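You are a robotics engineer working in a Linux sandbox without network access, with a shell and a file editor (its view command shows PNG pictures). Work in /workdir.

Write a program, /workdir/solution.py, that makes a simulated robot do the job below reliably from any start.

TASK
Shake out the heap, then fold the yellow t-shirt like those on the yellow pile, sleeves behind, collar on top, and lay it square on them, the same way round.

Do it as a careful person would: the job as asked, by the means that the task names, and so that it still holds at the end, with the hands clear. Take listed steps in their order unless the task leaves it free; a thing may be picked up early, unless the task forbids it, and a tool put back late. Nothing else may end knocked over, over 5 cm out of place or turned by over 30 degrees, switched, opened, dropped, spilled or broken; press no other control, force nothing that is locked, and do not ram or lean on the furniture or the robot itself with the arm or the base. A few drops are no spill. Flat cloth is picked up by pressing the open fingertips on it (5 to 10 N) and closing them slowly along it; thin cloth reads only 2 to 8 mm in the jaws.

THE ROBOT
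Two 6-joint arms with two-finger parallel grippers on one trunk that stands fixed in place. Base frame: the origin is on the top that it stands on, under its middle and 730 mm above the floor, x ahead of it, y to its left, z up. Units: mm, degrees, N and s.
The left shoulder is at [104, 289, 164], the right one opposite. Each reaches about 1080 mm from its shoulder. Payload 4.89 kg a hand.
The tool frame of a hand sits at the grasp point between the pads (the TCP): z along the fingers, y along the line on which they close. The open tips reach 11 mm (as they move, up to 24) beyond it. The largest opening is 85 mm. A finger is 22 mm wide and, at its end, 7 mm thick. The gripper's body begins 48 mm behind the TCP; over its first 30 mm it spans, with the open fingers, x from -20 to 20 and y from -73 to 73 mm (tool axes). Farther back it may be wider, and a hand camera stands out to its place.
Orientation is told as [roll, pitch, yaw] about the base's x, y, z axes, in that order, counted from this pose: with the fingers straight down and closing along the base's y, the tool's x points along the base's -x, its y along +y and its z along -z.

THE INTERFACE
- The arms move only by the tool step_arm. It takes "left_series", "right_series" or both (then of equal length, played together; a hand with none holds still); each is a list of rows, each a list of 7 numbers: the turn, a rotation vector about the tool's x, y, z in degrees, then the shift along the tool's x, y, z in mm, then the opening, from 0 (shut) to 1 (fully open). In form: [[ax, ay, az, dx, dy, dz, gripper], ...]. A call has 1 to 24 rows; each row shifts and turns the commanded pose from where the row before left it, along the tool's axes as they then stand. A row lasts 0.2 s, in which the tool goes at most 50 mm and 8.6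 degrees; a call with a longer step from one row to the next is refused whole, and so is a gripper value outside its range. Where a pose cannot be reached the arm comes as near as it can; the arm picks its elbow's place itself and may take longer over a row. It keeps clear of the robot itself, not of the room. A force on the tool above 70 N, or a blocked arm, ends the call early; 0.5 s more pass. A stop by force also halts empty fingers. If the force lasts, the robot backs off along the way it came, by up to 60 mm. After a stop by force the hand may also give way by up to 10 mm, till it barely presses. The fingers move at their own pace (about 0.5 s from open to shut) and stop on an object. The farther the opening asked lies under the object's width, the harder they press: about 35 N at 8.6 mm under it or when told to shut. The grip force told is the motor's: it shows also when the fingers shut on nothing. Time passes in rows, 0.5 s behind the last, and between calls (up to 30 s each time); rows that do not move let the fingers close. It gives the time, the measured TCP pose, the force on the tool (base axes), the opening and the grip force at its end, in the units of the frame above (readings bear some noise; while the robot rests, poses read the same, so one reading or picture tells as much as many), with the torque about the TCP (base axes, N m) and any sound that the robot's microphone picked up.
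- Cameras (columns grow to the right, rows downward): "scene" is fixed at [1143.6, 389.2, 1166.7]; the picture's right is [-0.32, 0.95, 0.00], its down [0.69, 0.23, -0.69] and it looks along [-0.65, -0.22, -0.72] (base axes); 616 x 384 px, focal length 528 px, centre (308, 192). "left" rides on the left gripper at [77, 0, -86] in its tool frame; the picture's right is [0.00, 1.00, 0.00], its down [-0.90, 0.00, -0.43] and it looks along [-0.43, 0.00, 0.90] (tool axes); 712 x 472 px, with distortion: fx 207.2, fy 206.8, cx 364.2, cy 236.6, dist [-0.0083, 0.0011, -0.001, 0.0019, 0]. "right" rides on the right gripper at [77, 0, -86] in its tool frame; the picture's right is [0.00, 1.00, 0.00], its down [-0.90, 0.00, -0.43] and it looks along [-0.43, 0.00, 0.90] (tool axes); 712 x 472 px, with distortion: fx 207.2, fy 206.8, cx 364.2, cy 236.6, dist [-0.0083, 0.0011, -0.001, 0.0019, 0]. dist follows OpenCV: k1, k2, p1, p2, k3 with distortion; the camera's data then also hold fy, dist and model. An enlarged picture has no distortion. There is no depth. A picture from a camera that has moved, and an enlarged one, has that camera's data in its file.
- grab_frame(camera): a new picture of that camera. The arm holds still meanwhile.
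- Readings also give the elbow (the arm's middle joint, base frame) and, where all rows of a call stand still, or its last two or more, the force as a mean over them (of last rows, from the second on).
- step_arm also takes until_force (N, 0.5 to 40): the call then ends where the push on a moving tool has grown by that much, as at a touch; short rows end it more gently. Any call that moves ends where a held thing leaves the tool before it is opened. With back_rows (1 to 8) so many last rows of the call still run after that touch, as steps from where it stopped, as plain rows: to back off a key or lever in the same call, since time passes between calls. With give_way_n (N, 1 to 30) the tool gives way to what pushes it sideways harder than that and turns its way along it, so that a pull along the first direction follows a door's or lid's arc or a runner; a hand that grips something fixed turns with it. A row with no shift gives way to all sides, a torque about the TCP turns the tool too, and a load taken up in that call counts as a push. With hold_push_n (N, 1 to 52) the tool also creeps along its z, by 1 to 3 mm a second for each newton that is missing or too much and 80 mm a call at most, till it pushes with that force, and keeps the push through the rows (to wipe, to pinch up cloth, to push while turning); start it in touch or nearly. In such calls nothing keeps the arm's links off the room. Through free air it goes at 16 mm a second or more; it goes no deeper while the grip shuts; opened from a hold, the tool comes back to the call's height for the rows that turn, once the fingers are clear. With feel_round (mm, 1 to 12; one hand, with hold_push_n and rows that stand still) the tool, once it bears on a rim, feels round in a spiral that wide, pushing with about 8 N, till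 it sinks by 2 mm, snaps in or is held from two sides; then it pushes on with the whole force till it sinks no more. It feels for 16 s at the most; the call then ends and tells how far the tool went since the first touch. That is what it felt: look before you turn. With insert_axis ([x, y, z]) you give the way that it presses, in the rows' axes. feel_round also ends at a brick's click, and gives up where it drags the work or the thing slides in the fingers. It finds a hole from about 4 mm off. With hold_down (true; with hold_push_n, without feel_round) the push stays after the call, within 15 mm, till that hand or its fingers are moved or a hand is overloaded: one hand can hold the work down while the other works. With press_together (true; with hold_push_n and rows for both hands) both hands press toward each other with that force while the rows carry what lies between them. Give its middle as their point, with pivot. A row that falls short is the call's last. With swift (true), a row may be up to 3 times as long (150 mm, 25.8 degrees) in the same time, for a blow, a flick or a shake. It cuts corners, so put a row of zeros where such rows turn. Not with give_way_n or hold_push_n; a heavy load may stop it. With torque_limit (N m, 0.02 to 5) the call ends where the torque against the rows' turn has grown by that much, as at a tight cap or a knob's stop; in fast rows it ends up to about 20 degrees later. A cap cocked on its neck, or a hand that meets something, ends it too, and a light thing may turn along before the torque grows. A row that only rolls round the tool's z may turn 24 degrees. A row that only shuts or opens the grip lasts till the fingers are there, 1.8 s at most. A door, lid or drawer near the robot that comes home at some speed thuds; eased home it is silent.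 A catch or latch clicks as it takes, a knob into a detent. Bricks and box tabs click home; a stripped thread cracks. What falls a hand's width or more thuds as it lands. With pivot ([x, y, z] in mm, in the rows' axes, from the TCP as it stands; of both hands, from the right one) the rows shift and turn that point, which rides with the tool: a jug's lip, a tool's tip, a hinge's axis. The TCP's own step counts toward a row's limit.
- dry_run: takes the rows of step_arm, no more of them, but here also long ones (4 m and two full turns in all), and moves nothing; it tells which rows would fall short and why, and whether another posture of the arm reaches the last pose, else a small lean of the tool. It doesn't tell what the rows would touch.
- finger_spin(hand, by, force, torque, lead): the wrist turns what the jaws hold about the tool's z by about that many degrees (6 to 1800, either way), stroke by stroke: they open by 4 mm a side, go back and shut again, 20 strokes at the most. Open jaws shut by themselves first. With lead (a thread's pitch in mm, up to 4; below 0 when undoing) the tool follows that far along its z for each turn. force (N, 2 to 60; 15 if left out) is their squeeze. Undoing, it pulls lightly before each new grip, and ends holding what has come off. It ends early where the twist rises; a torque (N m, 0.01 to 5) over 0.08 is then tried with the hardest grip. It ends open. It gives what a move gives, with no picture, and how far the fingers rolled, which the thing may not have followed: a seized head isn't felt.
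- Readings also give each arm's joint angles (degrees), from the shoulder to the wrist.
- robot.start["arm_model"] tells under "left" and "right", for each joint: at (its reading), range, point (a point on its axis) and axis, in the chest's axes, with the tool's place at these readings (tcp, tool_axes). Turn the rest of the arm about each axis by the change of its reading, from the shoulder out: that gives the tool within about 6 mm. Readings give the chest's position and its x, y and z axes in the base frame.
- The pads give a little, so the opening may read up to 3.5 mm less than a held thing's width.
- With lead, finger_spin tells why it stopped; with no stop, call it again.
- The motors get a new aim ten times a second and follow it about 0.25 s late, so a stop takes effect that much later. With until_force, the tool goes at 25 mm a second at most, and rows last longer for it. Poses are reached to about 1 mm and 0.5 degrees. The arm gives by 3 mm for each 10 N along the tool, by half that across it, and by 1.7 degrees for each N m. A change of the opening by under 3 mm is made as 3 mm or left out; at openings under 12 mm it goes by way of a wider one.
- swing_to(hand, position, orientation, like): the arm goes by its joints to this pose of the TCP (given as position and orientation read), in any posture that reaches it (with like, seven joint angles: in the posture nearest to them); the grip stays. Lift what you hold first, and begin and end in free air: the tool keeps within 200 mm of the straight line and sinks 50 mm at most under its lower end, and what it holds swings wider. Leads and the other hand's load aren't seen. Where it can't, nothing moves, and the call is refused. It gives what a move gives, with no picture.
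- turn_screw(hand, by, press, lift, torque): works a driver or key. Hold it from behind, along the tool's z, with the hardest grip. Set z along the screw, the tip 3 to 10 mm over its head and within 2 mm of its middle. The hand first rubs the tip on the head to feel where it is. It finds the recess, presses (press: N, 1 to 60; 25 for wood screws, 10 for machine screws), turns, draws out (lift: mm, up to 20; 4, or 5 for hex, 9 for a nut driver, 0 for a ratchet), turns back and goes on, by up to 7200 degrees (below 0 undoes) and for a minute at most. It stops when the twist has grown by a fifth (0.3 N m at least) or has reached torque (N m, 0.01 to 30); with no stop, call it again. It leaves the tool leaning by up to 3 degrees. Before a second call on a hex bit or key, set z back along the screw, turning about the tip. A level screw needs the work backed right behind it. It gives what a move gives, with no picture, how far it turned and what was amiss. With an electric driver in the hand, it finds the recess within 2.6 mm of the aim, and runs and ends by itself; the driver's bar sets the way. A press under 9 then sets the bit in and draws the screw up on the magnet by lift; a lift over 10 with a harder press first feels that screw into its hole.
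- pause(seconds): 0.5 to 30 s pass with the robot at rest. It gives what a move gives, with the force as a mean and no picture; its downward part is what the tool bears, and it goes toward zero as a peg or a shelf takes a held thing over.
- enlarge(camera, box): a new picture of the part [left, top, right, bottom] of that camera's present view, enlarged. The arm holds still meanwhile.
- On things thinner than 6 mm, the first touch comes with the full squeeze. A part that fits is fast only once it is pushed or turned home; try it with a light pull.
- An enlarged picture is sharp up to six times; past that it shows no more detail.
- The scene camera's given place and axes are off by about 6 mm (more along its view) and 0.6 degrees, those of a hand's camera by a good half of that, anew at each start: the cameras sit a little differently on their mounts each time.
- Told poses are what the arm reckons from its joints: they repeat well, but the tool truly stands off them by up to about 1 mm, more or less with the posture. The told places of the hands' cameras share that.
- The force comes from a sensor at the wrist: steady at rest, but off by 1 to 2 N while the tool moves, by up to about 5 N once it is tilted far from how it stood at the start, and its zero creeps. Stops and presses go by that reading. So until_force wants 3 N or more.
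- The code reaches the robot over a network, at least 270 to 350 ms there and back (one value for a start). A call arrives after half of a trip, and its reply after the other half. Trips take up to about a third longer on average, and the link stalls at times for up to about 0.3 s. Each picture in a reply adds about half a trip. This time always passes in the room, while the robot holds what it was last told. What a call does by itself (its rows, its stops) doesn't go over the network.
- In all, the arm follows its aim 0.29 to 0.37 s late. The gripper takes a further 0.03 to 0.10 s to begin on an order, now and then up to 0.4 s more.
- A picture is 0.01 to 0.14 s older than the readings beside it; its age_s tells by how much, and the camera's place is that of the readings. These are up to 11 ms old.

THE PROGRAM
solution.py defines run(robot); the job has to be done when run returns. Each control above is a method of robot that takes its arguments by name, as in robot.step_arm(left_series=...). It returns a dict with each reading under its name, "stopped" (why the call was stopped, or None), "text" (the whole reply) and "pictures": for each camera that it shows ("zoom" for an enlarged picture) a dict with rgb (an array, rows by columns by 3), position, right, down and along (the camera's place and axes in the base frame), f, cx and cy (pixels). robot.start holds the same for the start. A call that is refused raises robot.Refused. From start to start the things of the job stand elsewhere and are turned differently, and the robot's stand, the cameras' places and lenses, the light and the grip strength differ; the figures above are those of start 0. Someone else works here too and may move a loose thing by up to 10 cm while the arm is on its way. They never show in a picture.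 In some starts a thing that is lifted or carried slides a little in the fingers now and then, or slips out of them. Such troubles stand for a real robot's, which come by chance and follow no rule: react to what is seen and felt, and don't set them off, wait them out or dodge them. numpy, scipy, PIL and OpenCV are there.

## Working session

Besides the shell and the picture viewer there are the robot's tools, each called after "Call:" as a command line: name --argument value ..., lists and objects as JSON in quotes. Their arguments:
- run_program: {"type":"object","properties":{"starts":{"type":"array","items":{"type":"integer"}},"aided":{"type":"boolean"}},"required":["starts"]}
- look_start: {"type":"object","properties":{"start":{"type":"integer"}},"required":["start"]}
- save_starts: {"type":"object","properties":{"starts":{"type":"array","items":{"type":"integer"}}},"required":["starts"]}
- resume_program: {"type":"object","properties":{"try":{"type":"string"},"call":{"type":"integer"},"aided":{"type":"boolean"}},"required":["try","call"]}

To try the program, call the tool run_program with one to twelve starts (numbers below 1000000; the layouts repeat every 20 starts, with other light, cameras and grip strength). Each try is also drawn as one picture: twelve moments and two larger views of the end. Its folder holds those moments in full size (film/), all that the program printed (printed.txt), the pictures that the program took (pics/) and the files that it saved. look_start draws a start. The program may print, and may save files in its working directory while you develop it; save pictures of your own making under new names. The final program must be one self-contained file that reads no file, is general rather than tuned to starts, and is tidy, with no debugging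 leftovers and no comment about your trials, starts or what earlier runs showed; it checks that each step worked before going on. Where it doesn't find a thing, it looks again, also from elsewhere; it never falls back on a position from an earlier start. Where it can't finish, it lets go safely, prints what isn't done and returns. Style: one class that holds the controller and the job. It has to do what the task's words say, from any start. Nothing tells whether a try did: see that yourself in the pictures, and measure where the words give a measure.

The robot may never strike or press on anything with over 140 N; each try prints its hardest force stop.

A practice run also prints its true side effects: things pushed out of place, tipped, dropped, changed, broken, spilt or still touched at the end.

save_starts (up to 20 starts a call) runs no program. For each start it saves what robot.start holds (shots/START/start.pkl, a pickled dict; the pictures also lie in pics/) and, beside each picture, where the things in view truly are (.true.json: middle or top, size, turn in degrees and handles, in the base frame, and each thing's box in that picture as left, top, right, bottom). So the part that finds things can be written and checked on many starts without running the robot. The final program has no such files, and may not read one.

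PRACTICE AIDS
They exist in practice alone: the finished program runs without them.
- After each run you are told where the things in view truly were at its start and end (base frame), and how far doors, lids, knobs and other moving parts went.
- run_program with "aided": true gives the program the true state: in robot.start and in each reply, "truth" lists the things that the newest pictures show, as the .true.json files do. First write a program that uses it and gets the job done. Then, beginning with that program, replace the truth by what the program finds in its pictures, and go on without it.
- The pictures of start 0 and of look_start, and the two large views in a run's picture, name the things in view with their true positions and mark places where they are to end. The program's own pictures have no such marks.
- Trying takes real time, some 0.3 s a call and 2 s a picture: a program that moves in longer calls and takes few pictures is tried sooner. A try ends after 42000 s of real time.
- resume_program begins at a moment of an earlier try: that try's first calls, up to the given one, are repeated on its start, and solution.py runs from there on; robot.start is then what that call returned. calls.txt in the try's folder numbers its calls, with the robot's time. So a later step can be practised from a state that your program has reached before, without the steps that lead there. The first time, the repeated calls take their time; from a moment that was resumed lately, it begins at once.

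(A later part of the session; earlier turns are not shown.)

View /workdir/runs/023_start45/film.png

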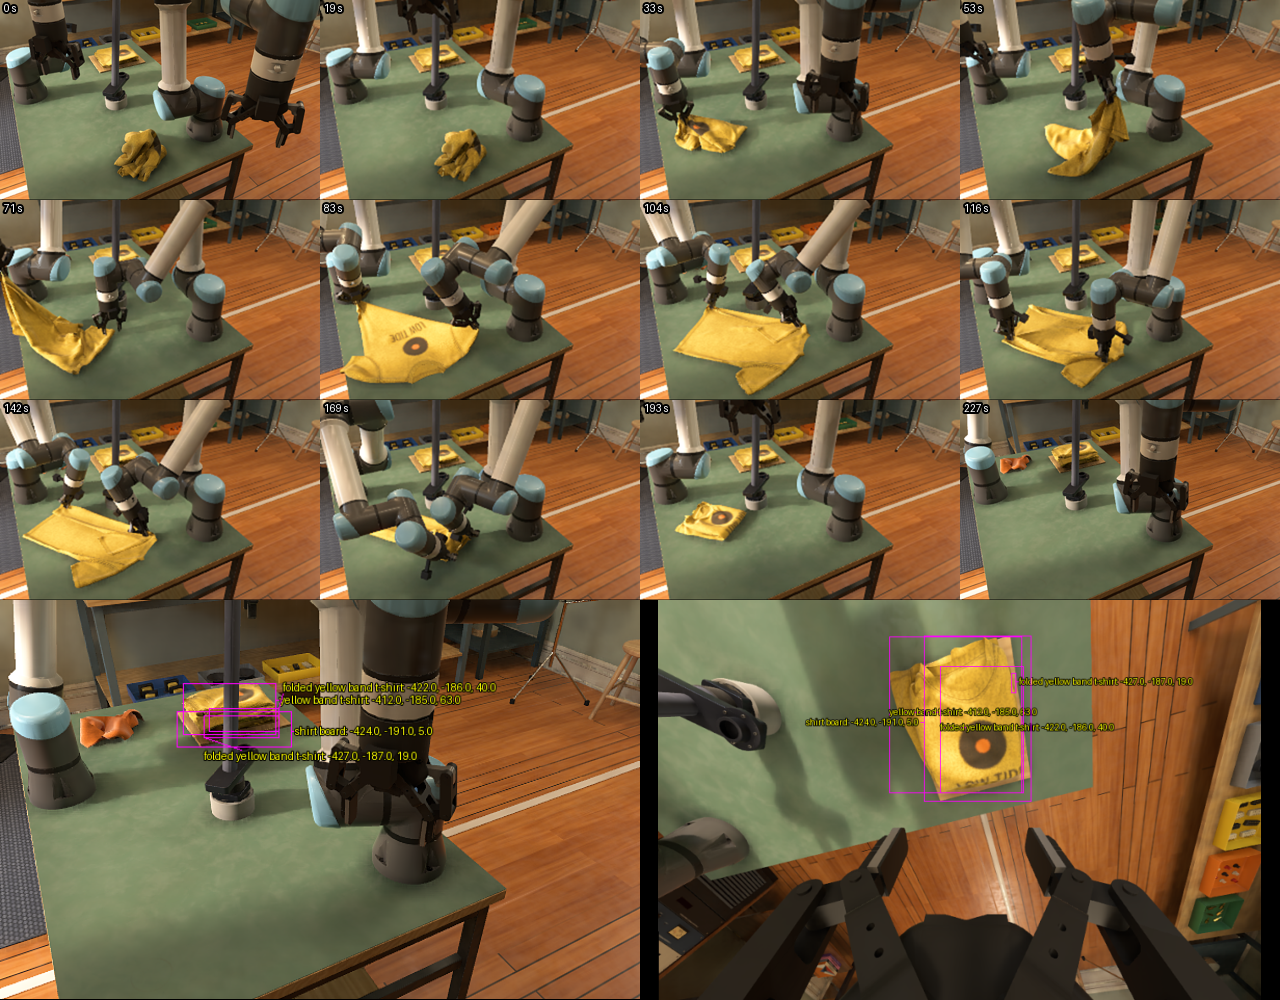

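```bash
cd /workdir/dev; wc -l src/*; cat src/1_head.py src/2_motion.py
```

```text
  157 src/1_head.py
  297 src/2_motion.py
  113 src/3_sight.py
   94 src/4_survey.py
  181 src/5_open.py
  284 src/6_fold.py
 1126 total
"""Shakes out a yellow t-shirt, folds it like those on the pile and lays it on them.

A hand's pose is seven numbers: the point where its shut fingertips meet (x, y, z), its yaw,
the lean of its fingers (towards x and y, in degrees) and the gap of its jaws.
"""
import itertools

import cv2
import numpy as np
from scipy.spatial.transform import Rotation as Rot

HANDS = ("left", "right")
SIDE = {"left": 1.0, "right": -1.0}
OTHER = {"left": "right", "right": "left"}
UP = np.array([0.0, 0.0, 1.0])
TOOL_DOWN = np.diag([-1.0, 1.0, -1.0])
FULL_GAP = 85.0
TIP = 24.0
PINCH_GAP = 50.0
JOINT_RANGES = np.array([(-170, 170), (-95, 112), (2, 164), (-66, 273), (15, 165), (-175, 175)])
MAST = np.array([(0, 0, 0, 0, 0, 1300, 22), (0, 0, 0, 0, 0, 70, 50), (-85, 10, 95, 55, 10, 95, 36)], float)

# The shirt lying flat: across from its middle line, and along from its middle towards the collar.
HALF_LENGTH = 240.0
HALF_WIDTH = 170.0
SHOULDER = 122.0
SLEEVE = 260.0
RIGHT_HALF = np.array([(53, 0), (146, -48), (SLEEVE, -126), (208, -213), (HALF_WIDTH, -205), (HALF_WIDTH, -2 * HALF_LENGTH)]) + (0, HALF_LENGTH)
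SHIRT = np.vstack([[(0, HALF_LENGTH - 10)], RIGHT_HALF, RIGHT_HALF[::-1] * (-1, 1)])
PILE_HEIGHT = 50.0
DISC_BELOW = 41.0
TIME_LIMIT = 1200.0

# Plan views of the table share one grid.
CELL = 4.0
EXTENT = 900.0
GRID = np.stack(np.meshgrid(*[np.arange(-EXTENT, EXTENT, CELL)] * 2, indexing="ij"), -1)


class Setback(Exception):
    """A step did not work."""


def unit(v):
    v = np.asarray(v, float)
    return v / max(np.linalg.norm(v), 1e-9)


def heading(deg):
    return np.array([np.cos(np.radians(deg)), np.sin(np.radians(deg))])


def bearing(v):
    return float(np.degrees(np.arctan2(v[1], v[0])))


def wrap(deg):
    return (deg + 180.0) % 360.0 - 180.0


def across(v):
    return np.array([-v[1], v[0]])


def at(xy, z):
    return np.array([xy[0], xy[1], z], float)


def placed(points, origin, turn):
    """Points of a pattern whose second axis is laid along the bearing `turn`."""
    points, along = np.asarray(points, float), heading(turn)
    return origin - points[..., :1] * across(along) + points[..., 1:] * along


def attitude(yaw, lean):
    tilt = Rot.from_rotvec(np.asarray(lean, float) @ [[0, -1, 0], [1, 0, 0]], degrees=True)
    return (tilt * Rot.from_rotvec(np.multiply.outer(yaw, UP), degrees=True)).as_matrix() @ TOOL_DOWN


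def tool_frame(pose):
    axes = attitude(pose[..., 3], pose[..., 4:6])
    return pose[..., :3] - TIP * axes[..., 2], axes


def shifted(pose, by=(0.0, 0.0), up=0.0, gap=None):
    return np.array([*(pose[:3] + at(by, up)), *pose[3:6], pose[6] if gap is None else gap])


def dot(a, b):
    return np.einsum("...i,...i->...", a, b)


def capsule_gaps(first, second):
    """Gaps between all capsules of one list and all of another; a capsule is its two ends and its radius."""
    first, second = first[..., :, None, :], second[..., None, :, :]
    u, v, w = first[..., 3:6] - first[..., :3], second[..., 3:6] - second[..., :3], first[..., :3] - second[..., :3]
    uu, vv, uv, uw, vw = dot(u, u), dot(v, v), dot(u, v), dot(u, w), dot(v, w)
    s = np.clip((uv * vw - vv * uw) / (uu * vv - uv * uv + 1e-6), 0, 1)
    t = np.clip((uv * s + vw) / vv, 0, 1)
    s = np.clip((uv * t - uw) / uu, 0, 1)
    between = w + s[..., None] * u - t[..., None] * v
    return np.sqrt(dot(between, between)) - first[..., 6] - second[..., 6]


def creased(polygon, point, normal):
    """The two layers of a polygon whose part beyond a line is folded over that line."""
    layers = []
    for sign in (-1.0, 1.0):
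        depth, kept = sign * (polygon - point) @ normal, []
        for p, q, a, b in zip(polygon, np.roll(polygon, -1, 0), depth, np.roll(depth, -1)):
            if a >= 0:
                kept.append(p)
            if a * b < 0:
                kept.append(p + (q - p) * a / (a - b))
        kept = np.array(kept)
        layers.append(kept - 2 * np.maximum((kept - point) @ normal, 0)[:, None] * normal)
    return layers


def stamp(polygons, corner=(-EXTENT, -EXTENT), shape=GRID.shape[:2]):
    """Polygons drawn into a grid that begins at `corner`."""
    image = np.zeros(shape, np.uint8)
    for polygon in polygons:
        cv2.fillPoly(image, [np.round((polygon - corner)[:, ::-1] * 16 / CELL).astype(np.int32)], 1, shift=4)
    return image


def cell_of(xy):
    return np.clip(np.round((np.asarray(xy) + EXTENT) / CELL).astype(int), 0, len(GRID) - 1)


def patches(mask):
    """The connected parts of a mask, largest first, without specks."""
    mask = cv2.morphologyEx(mask.astype(np.uint8), cv2.MORPH_OPEN, np.ones((3, 3), np.uint8))
    _, labels, stats, _ = cv2.connectedComponentsWithStats(mask)
    return [labels == 1 + k for k in np.argsort(-stats[1:, 4]) if stats[1 + k, 4] * CELL ** 2 > 2500]


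def filled(mask):
    contours, _ = cv2.findContours(mask.astype(np.uint8), cv2.RETR_EXTERNAL, cv2.CHAIN_APPROX_SIMPLE)
    return cv2.drawContours(np.zeros(mask.shape, np.uint8), contours, -1, 1, -1) > 0


def innermost(mask):
    return GRID.reshape(-1, 2)[cv2.distanceTransform(np.uint8(mask), cv2.DIST_L2, 5).argmax()]


def outline_box(points):
    """Middle, bearing and size (along that bearing, across it) of the rectangle that a patch fills best."""
    def box(angle):
        axes = np.array([heading(angle), heading(angle + 90.0)])
        low, high = np.percentile(points @ axes.T, [3, 97], axis=0)
        return (low + high) / 2 @ axes, angle, (high - low) / 0.94

    return min(map(box, np.arange(0.0, 90.0, 1.0)), key=lambda found: found[2].prod())


class ShirtFolder:
    def __init__(self, robot):
        self.robot = robot
        self.now = robot.start
        self.base = {h: np.array(robot.start["arm_model"][h]["point"][0][:2], float) for h in HANDS}
        self.pose = {h: self.read_pose(h, self.now[h + "_finger_gap"] if self.now[h + "_finger_gap"] > 20 else 0.0) for h in HANDS}
        self.table = None
        self.pile = None
        self.carrier = None
        self.lenience = 1.0

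    # ---- the arms' geometry

    def read_pose(self, hand, gap):
        axes = Rot.from_euler("xyz", self.now[hand + "_orientation"], degrees=True).as_matrix() @ TOOL_DOWN
        lean = unit(axes[:2, 2]) * np.degrees(np.arccos(np.clip(-axes[2, 2], -1, 1)))
        yaw = bearing((attitude(0.0, lean) @ TOOL_DOWN).T @ axes @ TOOL_DOWN[:, 0])
        return self.stance(hand, np.array(self.now[hand + "_position"]) + TIP * axes[:, 2], yaw, min(gap, FULL_GAP), lean)

    def inward(self, hand, xy):
        """How far an arm has to turn from straight ahead, by way of the mast, to face a point."""
        return wrap(-SIDE[hand] * bearing(xy[:2] - self.base[hand]) - 60.0) + 60.0

    def stance(self, hand, tip, yaw, gap=0.0, lean=None):
        """A pose, by default leaning so that the wrist keeps off the arm's foot and the mast, and within reach."""
        out = tip[:2] - self.base[hand]
        radius = np.linalg.norm(out)
        if lean is None:
            lean = unit(out) * (np.interp(np.hypot(radius, tip[2] + 100), [730, 900], [0, 50]) - np.interp(radius, [200, 330], [32, 0]))
            lean = lean - unit(tip[:2]) * np.interp(np.linalg.norm(tip[:2]), [110, 190], [25, 0])
        middle = -SIDE[hand] * (self.inward(hand, tip) - np.degrees(np.arcsin(134.0 / max(radius, 270.0))))
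        return np.array([*tip, middle + wrap(yaw - middle), *lean, gap], float)

    def arm(self, hand, poses):
        """Joint angles, spare reach and link capsules of an arm at each of these poses."""
        flip = np.array([1.0, -SIDE[hand], 1.0])
        tcp, axes = tool_frame(poses)
        tcp, x, y, z = tcp * flip, axes[..., 0] * flip, axes[..., 1] * flip, axes[..., 2] * flip
        foot = np.broadcast_to(at(self.base[hand], 164.0) * flip, tcp.shape)
        wrist = tcp - 242.0 * z
        reach_x, reach_y, _ = (wrist - foot).T
        radius = np.hypot(reach_x, reach_y)
        q1 = np.arctan2(reach_y, reach_x) - np.arcsin(np.minimum(1.0, 134.0 / radius))
        e = np.stack([np.cos(q1), np.sin(q1), 0 * q1], -1)
        n = np.cross(UP, e)
        axis = np.cross(z, n)
        axis /= np.linalg.norm(axis, axis=-1, keepdims=True)
        knuckle = wrist - 100.0 * axis
        out, rise = dot(knuckle - foot, e), (knuckle - foot)[:, 2]
        span = np.hypot(out, rise)
        q3 = np.arccos(np.clip((span ** 2 - 425.0 ** 2 - 392.0 ** 2) / (2 * 425.0 * 392.0), -1, 1))
        q2 = np.arctan2(out, rise) - np.arctan2(392.0 * np.sin(q3), 425.0 + 392.0 * np.cos(q3))
        q4 = q2 + q3 - np.arctan2(dot(axis, e), axis[:, 2]) + np.pi / 2
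        q5 = np.arccos(np.clip(-dot(z, n), -1, 1))
        q6 = -np.arctan2(dot(np.cross(axis, x), z), -dot(axis, x))
        q = np.degrees(np.stack([q1, q2, q3, q4, q5, q6], -1))
        for joint, about in ((0, 0.0), (3, 104.0), (5, wrap(q[:, 0]) + SIDE[hand] * poses[:, 3])):
            q[:, joint] = about + wrap(q[:, joint] - about)
        elbow = foot + 425.0 * (np.sin(q2)[:, None] * e + np.cos(q2)[:, None] * UP)
        links = [
            (foot - 164.0 * UP, foot + 10.0 * UP, 75.0),
            (foot, foot + 155.0 * n, 72.0),
            (foot + 138.0 * n, elbow + 138.0 * n, 55.0),
            (elbow + 150.0 * n, elbow, 62.0),
            (elbow + 7.0 * n, knuckle - 127.0 * n, 45.0),
            (knuckle - 140.0 * n, knuckle, 45.0),
            (knuckle - 15.0 * axis, wrist, 45.0),
            (wrist - 15.0 * z, tcp - 110.0 * z, 45.0),
            (tcp - 65.0 * z - 50.0 * y, tcp - 65.0 * z + 50.0 * y, 25.0),
            (tcp - 100.0 * z + 75.0 * x, tcp - 150.0 * z + 90.0 * x, 24.0),
            (tcp - 50.0 * z, tcp, 20.0),
        ]
        body = np.stack([np.column_stack([a * flip, b * flip, np.full(len(a), r)]) for a, b, r in links], 1)
        return q, np.minimum(815.0 - span, radius - 140.0), body

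    def margins(self, poses):
        """How far (mm) poses keep from the reach, the joints' ends, the mast, the table and the arms.

        Where the hands are given several poses each, the left one's run down and the right one's across.
        """
        found, bodies = {}, {}
        for hand, options in poses.items():
            q, spare, body = self.arm(hand, np.atleast_2d(options))
            own = capsule_gaps(body[:, 5:], body[:, :5])
            margins = {
                "reach": spare + 15.0,
                "joints": 10.0 + 3.0 * np.minimum(q - JOINT_RANGES[:, 0], JOINT_RANGES[:, 1] - q).min(1),
                "mast": capsule_gaps(body, MAST).min((1, 2)),
                "arm": np.minimum(own[:, :, :3].min((1, 2)) - 25.0, own[:, 2:, 3:].min((1, 2)) + 10.0),
                "table": (np.minimum(body[..., 2], body[..., 5]) - body[..., 6])[:, 2:10].min(1) + 10.0,
            }
            found.update({(hand, name): values[:, None] if hand == "left" else values[None] for name, values in margins.items()})
            bodies[hand] = body
        if len(bodies) == 2:
            found["both", "arms"] = capsule_gaps(bodies["left"][:, None], bodies["right"][None]).min((2, 3))
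        return found

    def leeway(self, poses):
        return min(values.min() for values in self.margins(poses).values())

    def steps(self, paths, far, turn):
        """The poses along paths that are played together, in steps of at most `far` mm and `turn` degrees."""
        here = dict(self.pose)
        for i in range(max(map(len, paths.values()))):
            goal = {h: path[min(i, len(path) - 1)] for h, path in paths.items()}
            change = [goal[h] - here[h] for h in paths]
            spin = [np.hypot(d[3], np.linalg.norm(d[4:6])) + 0.3 * min(abs(d[3]), np.linalg.norm(d[4:6])) for d in change]
            count = int(max(max((np.linalg.norm(d[:3]) + 0.42 * np.linalg.norm(d[4:6])) / far, s / turn) for d, s in zip(change, spin))) + 1
            for k in range(1, count + 1):
                yield {**here, **{h: shifted(here[h] + d * k / count, gap=goal[h][6]) for h, d in zip(paths, change)}}
            here.update(goal)

    def path_leeway(self, paths):
        return min(self.leeway(poses) for poses in self.steps(paths, 70.0, 25.0))

    @staticmethod
    def leaned(pose):
        """The pose with its fingers leaned in several ways; open jaws stay level."""
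        tilts = [(a, 0) for a in (0, -12, 12, -24, 24, -36, 36)] if pose[6] else list(itertools.product((0, -16, 16, -32, 32), repeat=2))
        options = np.tile(pose, (len(tilts), 1))
        options[:, 4:6] += tilts @ np.array([heading(pose[3]), heading(pose[3] + 90.0)])
        return options[np.linalg.norm(options[:, 4:6], axis=1) <= max(52.0, np.linalg.norm(pose[4:6]) + 1)]

    def steer(self, paths):
        """The paths with the fingers leaned as far as it takes to keep clear, and their leeway."""
        room = self.path_leeway(paths)
        if room >= 10:
            return paths, room
        total, before, trail = np.zeros((1, 1)), {h: self.pose[h][None] for h in HANDS}, []
        for poses in self.steps(paths, 70.0, 25.0):
            options = {h: self.leaned(poses[h]) if h in paths else poses[h][None] for h in HANDS}
            sway = [((options[h][:, None, 4:6] - before[h][None, :, 4:6]) ** 2).sum(-1) / 40.0 for h in HANDS]
            tilt = [np.linalg.norm(options[h] - poses[h], axis=1) / 8.0 for h in HANDS]
            ways = (total + sway[0][:, None, :, None] + sway[1][None, :, None, :]).reshape(len(tilt[0]), len(tilt[1]), -1)
            total = ways.min(-1) + tilt[0][:, None] + tilt[1] + sum(np.maximum(16.0 - values, 0) ** 2 for values in self.margins(options).values())
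            trail.append((options, ways.argmin(-1)))
            before = options
        steered, k = {h: [] for h in paths}, total.argmin()
        for options, came_from in reversed(trail):
            picks = dict(zip(HANDS, np.unravel_index(k, came_from.shape)))
            for h in paths:
                steered[h].insert(0, options[h][picks[h]])
            k = came_from.ravel()[k]
        return max((paths, room), (steered, self.path_leeway(steered)), key=lambda found: found[1])

    # ---- motion

    def holds(self, hand):
        return self.pose[hand][6] == 0 and self.now[hand + "_finger_gap"] > 0.4

    def rows(self, hands, steps):
        """The tool's own steps that lead the hands through these poses."""
        rows = {h + "_series": [] for h in hands}
        for before, poses in zip([self.pose] + steps, steps):
            for h in hands:
                (p, axes), (q, new) = tool_frame(before[h]), tool_frame(poses[h])
                spin = Rot.from_matrix(axes.T @ new).as_rotvec(degrees=True)
                rows[h + "_series"].append([float(v) for v in (*spin, *(axes.T @ (q - p)), poses[h][6] / FULL_GAP)])
        return rows

    def in_reach(self, paths):
        """Whether the robot itself finds all of these paths in its reach."""
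        steps = list(self.steps(paths, 70.0, 25.0))
        picks = np.unique(np.linspace(0, len(steps) - 1, 24).round().astype(int))
        try:
            return "fall short" not in self.robot.dry_run(**self.rows(paths, [steps[k] for k in picks]))["text"]
        except self.robot.Refused:
            return True

    def play(self, paths, pace=48.0, **options):
        """Runs the hands along their paths at `pace` mm a row; tells whether they got to the end."""
        if pace > 50:
            options["swift"] = True
        steps = list(self.steps(paths, pace, 24.0 if pace > 50 else 8.2))
        for first in range(0, len(steps), 24):
            part = steps[first:first + 24]
            self.now = {**self.now, **self.robot.step_arm(**self.rows(paths, part), **options)}
            self.pose = part[-1]
            told = {h: self.read_pose(h, self.pose[h][6]) for h in paths}
            arrived = not self.now["stopped"] and all(np.linalg.norm((told[h] - self.pose[h])[:3]) < 12 for h in paths)
            if not arrived or "hold_push_n" in options:
                self.pose.update(told)
            if self.now["stopped"] or not (arrived or "hold_push_n" in options):
                return False
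        return True

    def move(self, paths, pace=140.0, steer=True):
        """Like play, for paths that have to be clear and to be run to their end with all that is held."""
        if not paths:
            return
        steered, room = self.steer(paths) if steer else (paths, self.path_leeway(paths))
        holding = [h for h in paths if self.holds(h) and all(pose[6] == 0 for pose in paths[h])]
        arrived = room >= -12 and self.play(steered, pace)
        if not all(map(self.holds, holding)):
            raise Setback("the cloth slipped out of the fingers")
        if not (arrived or steer and not holding and all(self.detour(h, path) for h, path in paths.items())):
            raise Setback("a hand did not arrive")

    def detour(self, hand, path):
        """Brings an empty hand that was halted on a path to its end by another way; tells whether that worked."""
        here = self.pose[hand]
        rest = path[int(np.argmin([np.linalg.norm((pose - here)[:3]) for pose in path])):]
        ways = [(0.6 * (rest[0] - here)[:2], 0.0), (100.0 * unit(here[:2]), 0.0), ((0.0, 0.0), 120.0), (120.0 * unit(self.base[hand] - here[:2]), 40.0)]
        for by, up in ways:
            way, room = self.steer({hand: [shifted(here, by, max(up, 90.0 - here[2]), max(here[6], PINCH_GAP))] + rest})
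            if room >= -12 and self.in_reach(way):
                return self.play(way, 100.0)
        return False

    def carried(self, hand, tips, spin=0.0, yaw=None):
        """A path through these fingertip points with shut jaws that turn by `spin` on the way, or as a list of turns tells."""
        path = [self.stance(hand, np.asarray(tip, float), 0.0) for tip in tips]
        for pose, turn in zip(path, spin if np.ndim(spin) else np.linspace(0, spin, len(path) + 1)[1:]):
            pose[3] = (self.pose[hand][3] if yaw is None else yaw) + turn
        return path

    def rest_pose(self, hand, swing=0.0):
        """A pose beside the table, `swing` degrees farther round to the arm's own side."""
        tip = at(self.base[hand] + 370.0 * heading(SIDE[hand] * swing), 330.0)
        return self.stance(hand, tip, SIDE[hand] * (swing - 10.0), FULL_GAP)

    def make_room(self, hand, poses):
        """Swings the idle arm aside as far as the working hand needs at these poses."""
        idle, swings = OTHER[hand], [0.0, 45.0, 90.0, 115.0]
        room = [min(12.0, *(self.margins({hand: pose, idle: self.rest_pose(idle, swing)})["both", "arms"].min() for pose in poses)) for swing in swings]
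        self.move({idle: [self.rest_pose(idle, swing) for swing in swings[:int(np.argmax(room)) + 1]]})

    def to_look(self, hands):
        """Paths that bring the hands' cameras over the front of the table."""
        paths = {}
        for h in hands:
            angle, goal = self.inward(h, self.pose[h]), self.look_pose(h, (290.0, SIDE[h] * 190.0))
            paths[h] = self.round_mast(h, self.pose[h], goal) if angle > 105 else [self.rest_pose(h, swing) for swing in (75.0, 30.0) if -angle > swing + 20] + [goal]
        return paths

    def look_pose(self, hand, xy, height=590.0, yaw=None):
        """A pose that puts the hand's camera over a point, with the fingers well out of the view."""
        yaw = 0.0 if yaw is None else yaw
        lean = -4.0 * heading(yaw)
        return self.stance(hand, at(xy, height) + attitude(yaw, lean) @ (-77.0, 0.0, 86.0 + TIP), yaw, FULL_GAP, lean)

    def off_edge(self, middle, outward):
        """The point nearest to `middle` at which both open fingertips stand on the table."""
        for back in range(0, 36, 3):
            if min(self.on_table(middle + (out - back) * outward) for out in (-PINCH_GAP / 2, PINCH_GAP / 2)) > 12:
                return middle - back * outward
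        raise Setback("the cloth lies too near the table's edge")

    def pinch(self, *plans, spin=0.0, height=6.0, scoop=0.0):
        """Pinches up cloth by the plan that the arms can follow best; returns that plan if it worked.

        A plan gives for each hand the spot of one fingertip, the direction to the other one, which sweeps
        the cloth up to it, and the points that the hand has to reach later, turning by `spin`.
        Tilted by `scoop` degrees, the sweeping finger runs lower and so catches all layers of a thick edge.
        Where one of two hands stays empty, it tries again farther in on the cloth.
        """
        choices = []
        for plan in plans:
            for quarters in itertools.product((-90.0, 90.0), repeat=len(plan)):
                paths, fuss = {}, 0.0
                for (h, (spot, outward, later)), quarter in zip(plan.items(), quarters):
                    over = self.stance(h, at(self.off_edge(spot + outward * PINCH_GAP / 2, outward), height), bearing(outward) + quarter, PINCH_GAP, -scoop * outward)
                    paths[h] = [shifted(over, up=up) for up in (110, 50, 18, 4, 0)] + self.carried(h, later, spin, over[3])
                    fuss += 0.02 * abs(over[3] - self.pose[h][3])
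                choices.append((fuss - min(self.path_leeway(paths), 16.0), paths, plan))
        tried = []
        for _, paths, plan in sorted(choices, key=lambda choice: choice[0]):
            paths, room = self.steer(paths)
            reached = room >= 15 or room > -12 and self.in_reach(paths)
            tried.append(((reached, room), paths, plan))
            if reached and room >= 11:
                break
        _, paths, plan = max(tried, key=lambda found: found[0])
        down = {h: [pose for pose in path if pose[6] > 0] for h, path in paths.items()}
        gaps = [PINCH_GAP] * 4 + list(np.arange(PINCH_GAP - 11, 5, -11)) + [0.0]
        level, rise = heading(scoop) / 2
        for _ in range(3):
            self.move(down, steer=False)
            self.play({h: [shifted(down[h][-1], plan[h][1] * level * (gap - PINCH_GAP), rise * (PINCH_GAP - gap), gap) for gap in gaps] for h in down}, hold_push_n=7.0)
            empty = [h for h in plan if not self.holds(h)]
            if not empty:
                return plan
            if len(empty) == len(plan) or not set(empty) <= set(down):
                break
            down = {h: [shifted(self.pose[h], up=30)] + [shifted(down[h][-1], -9.0 * plan[h][1], up) for up in (30, 28, 14, 4, 0)] for h in empty}
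        self.move({h: [shifted(self.pose[h], up=up, gap=PINCH_GAP) for up in (3, 6, 9, 100)] for h in plan})
        return None

    def let_go(self, onward):
        """Paths that open the jaws and rise, brushing each cloth's end over in the given direction."""
        moves = ((8, 0, 20), (16, 0, 36), (24, 0, PINCH_GAP), (48, 1, PINCH_GAP), (56, 30, PINCH_GAP), (50, 75, PINCH_GAP))
        paths = {}
        for h, direction in onward.items():
            slope = abs(tool_frame(self.pose[h])[1][2, 1])
            paths[h] = [shifted(self.pose[h], np.asarray(direction) * by, up + slope * gap / 2, gap) for by, up, gap in moves]
        return paths
```

```bash
cd /workdir/dev; cat src/6_fold.py
```

```text
    # ---- folding

    def far_side(self, turn):
        """The direction across the shirt that leads away from the robot."""
        return heading(turn - SIDE[self.top_hand] * 90.0)

    def on_shirt(self, fit, points):
        """Where points of the shirt lie, given towards its far side and its collar."""
        return placed(np.asarray(points, float) * (SIDE[self.top_hand], 1), *fit)

    def near_fold(self):
        """How far from the shirt's middle line the first side is folded at each hand's end.

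        The front rolls towards that crease when the folded shirt is moved, so it lies wide of the half width.
        """
        return {self.top_hand: self.pile[2][0] / 2 + 2.0, self.hem_hand: self.pile[2][0] / 2 + 6.0}

    def turn_over(self, seen, fits, folds):
        """Lifts the shirt along a line on its far side and lays it on its other face, with that side folded in on top."""
        top = self.on_shirt(fits[self.top_hand], (folds[self.top_hand], HALF_LENGTH - 26))
        hem = self.on_shirt(fits[self.hem_hand], (folds[self.hem_hand], -HALF_LENGTH))
        along = unit(top - hem)
        top, hem = (self.edge_along(seen, end, out) if self.on_table(end) > 5 else end for end, out in ((top, along), (hem, -along)))
        outward, ridges = self.far_side(bearing(along)), {}
        for hand, edge, inward in ((self.hem_hand, hem + 26.0 * along, along), (self.top_hand, top - 32.0 * along, -along)):
            ridges[hand] = max((edge + by * inward for by in range(0, 100, 6)), key=lambda p: min(self.on_table(p + PINCH_GAP / 2 * outward), 14.0))
        span, goal = np.linalg.norm(ridges["left"] - ridges["right"]), self.far_side(self.turn)
        end = self.middle + (33.0 - self.pile[2][0] / 2) * goal + ((ridges[self.hem_hand] - hem) @ along - HALF_LENGTH) * heading(self.turn)

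        def routes(width):
            return {h: self.way_down(end + up * heading(self.turn), goal, SLEEVE + folds[h]) for h, up in ((self.hem_hand, 0.0), (self.top_hand, width))}

        spin = wrap(self.turn - bearing(along))
        if not self.pinch({h: (ridges[h] - PINCH_GAP / 2 * outward, outward, routes(span)[h]) for h in HANDS}, spin=spin):
            return False
        pleated = np.linalg.norm(top - hem) < 2 * HALF_LENGTH - 52
        self.lay(routes(self.spread(span, 400.0) if pleated else span + 9.0), {h: spin for h in HANDS}, -goal)
        return True

    def near_crease(self, seen, fits):
        """The near edge's point at each hand's end, how far it lies outside its fold line there, and how much it bows."""
        points, errors = {}, {}
        for hand, along in ((self.top_hand, HALF_LENGTH - 75), (self.hem_hand, 30 - HALF_LENGTH)):
            due, outward = self.on_shirt(fits[hand], (-self.near_fold()[hand], along)), -self.far_side(fits[hand][1])
            points[hand] = self.edge_along(seen, due, outward)
            errors[hand] = (points[hand] - due) @ outward
        chord = np.linspace(*points.values(), 7)[1:-1]
        return points, errors, max(np.linalg.norm(self.edge_along(seen, point, outward) - point) for point in chord)

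    def fold_far_side(self, seen, fits):
        """Folds the far side in by its cuff and its hem, to the pile's width; narrower at the shoulders, which spread later."""
        near, errors, _ = self.near_crease(seen, fits)
        outward = self.far_side(bearing(near[self.top_hand] - near[self.hem_hand]))
        widths = {self.top_hand: self.pile[2][0] - 12.0 + 0.5 * errors[self.top_hand], self.hem_hand: self.pile[2][0] - 4.0 + 0.2 * errors[self.hem_hand]}
        line = [near[h] + width * outward for h, width in widths.items()]
        outward, plan = self.far_side(bearing(line[0] - line[1])), {}
        edges = {
            self.hem_hand: [(HALF_WIDTH, up - HALF_LENGTH) for up in range(26, 130, 10)],
            self.top_hand: np.linspace((246, HALF_LENGTH - 150), (218, HALF_LENGTH - 196), 6),
        }
        for hand, points in edges.items():
            spots = [self.edge_along(seen, point, outward) - 30.0 * outward for point in self.on_shirt(fits[hand], points)]
            spot = max(spots, key=lambda p: min(self.on_table(p + PINCH_GAP * outward), 14.0))
            spot = self.off_edge(spot + PINCH_GAP / 2 * outward, outward) - PINCH_GAP / 2 * outward
            flap = (spot - line[0]) @ outward - 4.0
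            way = [(0.15 * flap, 16 + 0.3 * flap), (0.55 * flap, 16 + 0.6 * flap), (1.1 * flap, 14 + 0.62 * flap), (1.65 * flap - 3, 16 + 0.35 * flap), (2 * flap - 8, 17.0)]
            plan[hand] = (spot, outward, [at(spot - back * outward, z) for back, z in way])
        if not self.pinch(plan):
            return False
        self.move({h: self.carried(h, plan[h][2]) for h in HANDS}, 40.0)
        self.release({h: -outward for h in HANDS})
        return True

    def look_down(self, height=3.0):
        """Looks at the front of the table with both hands."""
        self.move(self.to_look([h for h in HANDS if self.pose[h][2] < 440]))
        return self.look(HANDS, height)

    def fold_sides(self):
        """Turns the shirt over till it lies face down with the near side folded in, then folds the far side in.

        It takes two turns at least to smooth both layers. The crease comes out a little wide
        of the line along which the shirt was lifted; that drift is made up for.
        """
        side = SIDE[self.top_hand]
        widths = np.append(np.arange(76.0, 175.0, 8.0), [200.0, 230.0, 259.0])
        shapes = [creased(SHIRT, np.array([-side * width, 0.0]), np.array([-side, 0.0])) for width in widths]
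        ends = {self.top_hand: ((side * 130, HALF_LENGTH - 90), 150), self.hem_hand: ((side * 130, 40 - HALF_LENGTH), 120)}
        turned_from, aim, drift = None, None, 10.0
        for turns in range(7):
            seen, views = self.look_down()
            k, middle, turn, amiss = self.match(seen, shapes, self.turn + np.arange(-18.0, 19.0, 9.0))
            if amiss > 0.3:
                raise Setback("the shirt does not lie open")
            fits = {h: self.local_fit(seen, shapes[k], middle, turn, *ends[h]) for h in HANDS}
            _, errors, bow = self.near_crease(seen, fits)
            if aim:
                drift = (drift + np.clip(np.mean([self.near_fold()[h] + errors[h] - aim[h] for h in HANDS]), -4.0, 26.0)) / 2
            face, aim = "front" if turned_from == "back" or self.shows_print(seen, views) else "back", None
            flaws = [180 * amiss, bow, *map(abs, errors.values()), 0.6 * abs((middle - self.middle) @ heading(self.turn))]
            if face == "back" and turned_from == "front" and turns > 1 and max(flaws) < self.lenience * (17 + 2 * turns):
                if self.fold_far_side(seen, fits):
                    return
                continue
            final = face == "front" and errors[self.top_hand] > -40
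            folds = {h: (width if final else 124.0) - drift for h, width in self.near_fold().items()}
            if self.turn_over(seen, fits, folds):
                turned_from, aim = "front" if final else "back" if face == "back" else None, folds
        raise Setback("the sides could not be folded in")

    def seen_box(self, seen, turn):
        """Middle, lengthwise direction and (width, length) of the folded cloth, whose length lies about along `turn`."""
        middle, angle, size = outline_box(GRID[seen > 0])
        if (np.abs((GRID[seen > 0] - middle) @ np.array([heading(angle), heading(angle + 90.0)]).T) - size / 2).max() > 17 * self.lenience:
            raise Setback("some of the cloth sticks out of the fold")
        k = max(range(4), key=lambda quarter: heading(angle + 90 * quarter) @ heading(turn))
        return middle, heading(angle + 90 * k), size if k % 2 else size[::-1]

    def fold_in_half(self):
        """Lays the shoulders on the hem."""
        for _ in range(3):
            seen, _ = self.look_down(6.0)
            middle, along, (width, length) = self.seen_box(seen, self.turn)
            if abs(width + 8.0 - self.pile[2][0]) > 28 * self.lenience or length < 420:
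                raise Setback("the sides are not folded in")
            top, hem = (np.mean([self.edge_along(seen, middle + end * along + 90.0 * out, out) for out in np.outer((1, -1), across(along))], axis=0) for end in (170.0, -170.0))
            grips = []
            for beside in np.outer((-70.0, 70.0), across(along)):
                line = top + beside + 60.0 * along
                spot = line + along * ((self.edge_along(seen, line + 8.0 * self.far_side(self.turn), along) - line) @ along - 29.0)
                goal = hem + beside - along * ((spot - top) @ along + 10.0)
                span = np.linalg.norm(goal - spot)
                arc = ((0.03, 0.08), (0.2, 0.26), (0.5, 0.36), (0.78, 0.24), (0.95, 0.08), (1.0, 0.0))
                way = [at(spot + (goal - spot) * share, 20 + span * rise) for share, rise in arc]
                grips.append((spot, along, way + [at(goal - 40.0 * along, z) for z in (22.0, 100.0)]))
            plan = self.pinch(dict(zip(HANDS, grips)), dict(zip(HANDS, grips[::-1])))
            if plan:
                self.move({h: self.carried(h, plan[h][2][:len(arc)]) for h in HANDS}, 48.0)
                return self.release({h: -along for h in HANDS})
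        raise Setback("the shoulders could not be pinched")

    # ---- onto the pile

    def swing_route(self, middle, along, inset):
        """Ways of the crease's corners that swing the folded shirt before the gap between the mast and the carrier's foot."""
        way = self.lane - self.corner * bearing(inset + (15.0, 0.0))
        start, end = middle - 60.0 * along, self.gate - 145.0 * heading(self.lane) - 60.0 * heading(way)
        shares = np.linspace(0, 1, 8)
        turns = wrap(way - bearing(along)) * shares ** (1 + np.linalg.norm(end - start) / 120)
        corners = {self.carrier: (-self.corner * inset[1], inset[0] + 60.0), OTHER[self.carrier]: (self.corner * inset[1], inset[0] + 60.0)}
        return {h: [at(placed(corner, start + (end - start) * share, bearing(along) + turn), 22.0) for share, turn in zip(shares, turns)] for h, corner in corners.items()}, turns

    def tow_route(self, inset):
        """Points for the hand that draws the shirt by a corner onto the pile, and the shirt's heading at each.

        The shirt follows like a trailer, its weight nearer the collar; the hand leads so that its middle runs on a smooth curve.
        """
        centre, collar, _ = self.pile
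        last = heading(collar + 180.0 + self.corner * bearing(inset + (36.0, 0.0)))
        goal = centre - inset[0] * heading(collar) - self.corner * inset[1] * across(heading(collar)) + 8.0 * last
        tail, first = 1.04 * np.linalg.norm(inset), heading(self.lane)
        pull = np.linalg.norm(goal - tail * last - self.gate) / 3
        knots = np.array([self.gate, self.gate + pull * first, goal - (tail + pull) * last, goal - tail * last])
        track = [(self.gate - back * first, first) for back in (150.0, 75.0)]
        for t in np.linspace(0, 1, 9):
            point = np.array([(1 - t) ** 3, 3 * t * (1 - t) ** 2, 3 * t * t * (1 - t), t ** 3]) @ knots
            track.append((point, unit(np.array([(1 - t) ** 2, 2 * t * (1 - t), t * t]) @ np.diff(knots, axis=0))))
        tips = [point + tail * tangent for point, tangent in track]
        heights = np.interp(np.linalg.norm(tips - goal, axis=1), [0, 110, 300, 400], PILE_HEIGHT + np.array([22, 42, 48, -25]))
        return list(np.column_stack([tips, heights])), [wrap(bearing(tangent) - self.lane) for _, tangent in track]

    def lay_on_pile(self):
        """Swings the folded shirt round by its crease, then draws it by one corner up onto the pile; returns its size."""
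        hand, helper = self.carrier, OTHER[self.carrier]
        for _ in range(3):
            middle, along, size = self.seen_box(self.look_down(15.0)[0], self.turn)
            if np.abs(size - self.pile[2]).max() > 26 * self.lenience:
                raise Setback("the shirt is not folded to the pile's size")
            inset = size[::-1] / 2 - (32.0, 22.0)
            (swing, turns), (tow, bends) = self.swing_route(middle, along, inset), self.tow_route(inset)
            later = {hand: [swing[hand][-1]] * 2 + tow, helper: [swing[helper][-1] + 80 * UP, self.rest_pose(helper)[:3]]}
            if self.pinch({h: (swing[h][0][:2], along, swing[h] + later[h]) for h in HANDS}, spin=[*turns, *(turns[-1] + [0, 0, *bends])], height=16.0, scoop=9.0):
                self.move({h: self.carried(h, swing[h], turns) for h in HANDS}, 20.0)
                self.step_off({helper: 0.3 * heading(bearing(along) + turns[-1])})
                self.move({helper: [self.rest_pose(helper)]})
                self.move({hand: self.carried(hand, tow, bends)}, 36.0)
                self.step_off({hand: -heading(self.pile[1])})
                return size
        raise Setback("the folded shirt could not be pinched")

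    def look_at_pile(self):
        """Measures the pile again, in case it has been moved."""
        hand, rear = self.carrier, self.rear_pose(self.carrier)
        self.move({hand: self.round_mast(hand, self.pose[hand], rear)})
        self.pile = self.measure_pile(self.pile[0])
        self.move({hand: [rear]})
        self.move(self.to_look([hand]))
        if not self.pile:
            self.look_round(60.0)

    def misfit(self, size):
        """How far the edges of the shirt of this size lie off the pile's, and how far its print lies off its place."""
        centre, collar, due = self.pile
        self.move({self.carrier: [self.view_over(self.carrier, centre, 420.0)]})
        found = self.top_shirt(self.plan_view(self.picture(self.carrier), PILE_HEIGHT + 14), centre)
        if not found:
            raise Setback("the shirt does not show its front on the pile")
        axes = np.array([across(heading(collar)), heading(collar)]).T
        overhang = np.abs((GRID[found[0]] - centre) @ axes).max(0) - due / 2
        return (overhang + 0.5 * np.maximum(due - size, 0)).max(), np.abs((found[1] - centre) @ axes + (0.0, DISC_BELOW)).max()

    # ---- the job

    def fetch(self):
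        """Takes hold of the shirt where it lies behind the mast or on the pile."""
        hand, centre = self.carrier, self.pile[0]
        self.move({OTHER[hand]: [self.rest_pose(OTHER[hand])], hand: self.round_mast(hand, self.pose[hand], self.rear_pose(hand))})
        self.move({hand: [self.view_over(hand, (self.gate + centre) / 2, 560.0)]})
        yellow = self.colours(self.plan_view(self.picture(hand), 30.0))[0] & (stamp([self.table]) > 0)
        beside = patches(yellow & (np.linalg.norm(GRID - centre, axis=-1) > 185))
        spot, height = (innermost(beside[0]), 16.0) if beside else (centre + 20.0 * unit(centre - self.base[hand]), PILE_HEIGHT + 22)
        if not self.pinch(*({hand: (spot, heading(angle), [at(spot, 250.0)])} for angle in (0.0, 90.0)), height=height):
            raise Setback("the shirt could not be taken up again")

    def start_over(self):
        """From any state to the shirt lying on the front of the table, with both hands above it."""
        holding = [h for h in HANDS if self.holds(h)][:1]
        self.raise_hands([h for h in HANDS if h not in holding])
        if not holding:
            self.move(self.to_look(HANDS))
            if not self.pile:
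                return
            try:
                if GRID[self.look(HANDS, 20.0)[0] > 0].mean(0)[0] > 110:
                    return
            except Setback:
                pass
            self.fetch()
        hand = (holding + [self.carrier])[0]
        self.move({OTHER[hand]: [self.rest_pose(OTHER[hand])], hand: self.carried(hand, [at(self.pose[hand], max(self.pose[hand][2], 400.0))])}, 80.0)
        front = self.stance(hand, np.array([290.0, 0.0, 520.0]), -SIDE[hand] * 45)
        self.move({hand: self.round_mast(hand, self.pose[hand], front) + [shifted(front, (0, SIDE[hand] * 60), -430)]}, 80.0)
        self.move(self.let_go({hand: (0, 0)}))
        self.move(self.to_look(HANDS))

    def attempt(self, number):
        """One go at the whole job."""
        if number:
            self.start_over()
        if not self.pile:
            self.look_round(50.0 * (number % 3))
        self.choose_layout()
        self.open_out()
        self.fold_sides()
        self.fold_in_half()
        self.look_at_pile()
        edges, offset = self.misfit(self.lay_on_pile())
        if edges > 24 or offset > 32:
            raise Setback(f"the shirt lies up to {max(edges, offset):.0f} mm off square on the pile")

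    def run(self):
        """Does the job, beginning anew with the shirt wherever a step's check fails."""
        begun = self.now["t"]
        for number in range(12):
            try:
                self.attempt(number)
                return print("Done: the shirt lies folded on the pile.")
            except (Setback, self.robot.Refused) as setback:
                print(f"Setback: {setback}.")
            if self.now["t"] - begun > TIME_LIMIT:
                break
            self.lenience = 1.0 + (self.now["t"] - begun) / 3000.0
        self.set_down()
        print("Not done: the shirt does not lie neatly folded and square on the pile.")

    def set_down(self):
        """Lowers what a hand still holds, lets go and lifts the hands clear."""
        try:
            for hand in filter(self.holds, HANDS):
                self.play(self.steer({hand: self.carried(hand, [at(self.pose[hand], 120.0)])})[0])
            self.raise_hands(HANDS)
        except self.robot.Refused as refusal:
            print(f"The hands could not be lifted clear: {refusal}")
```

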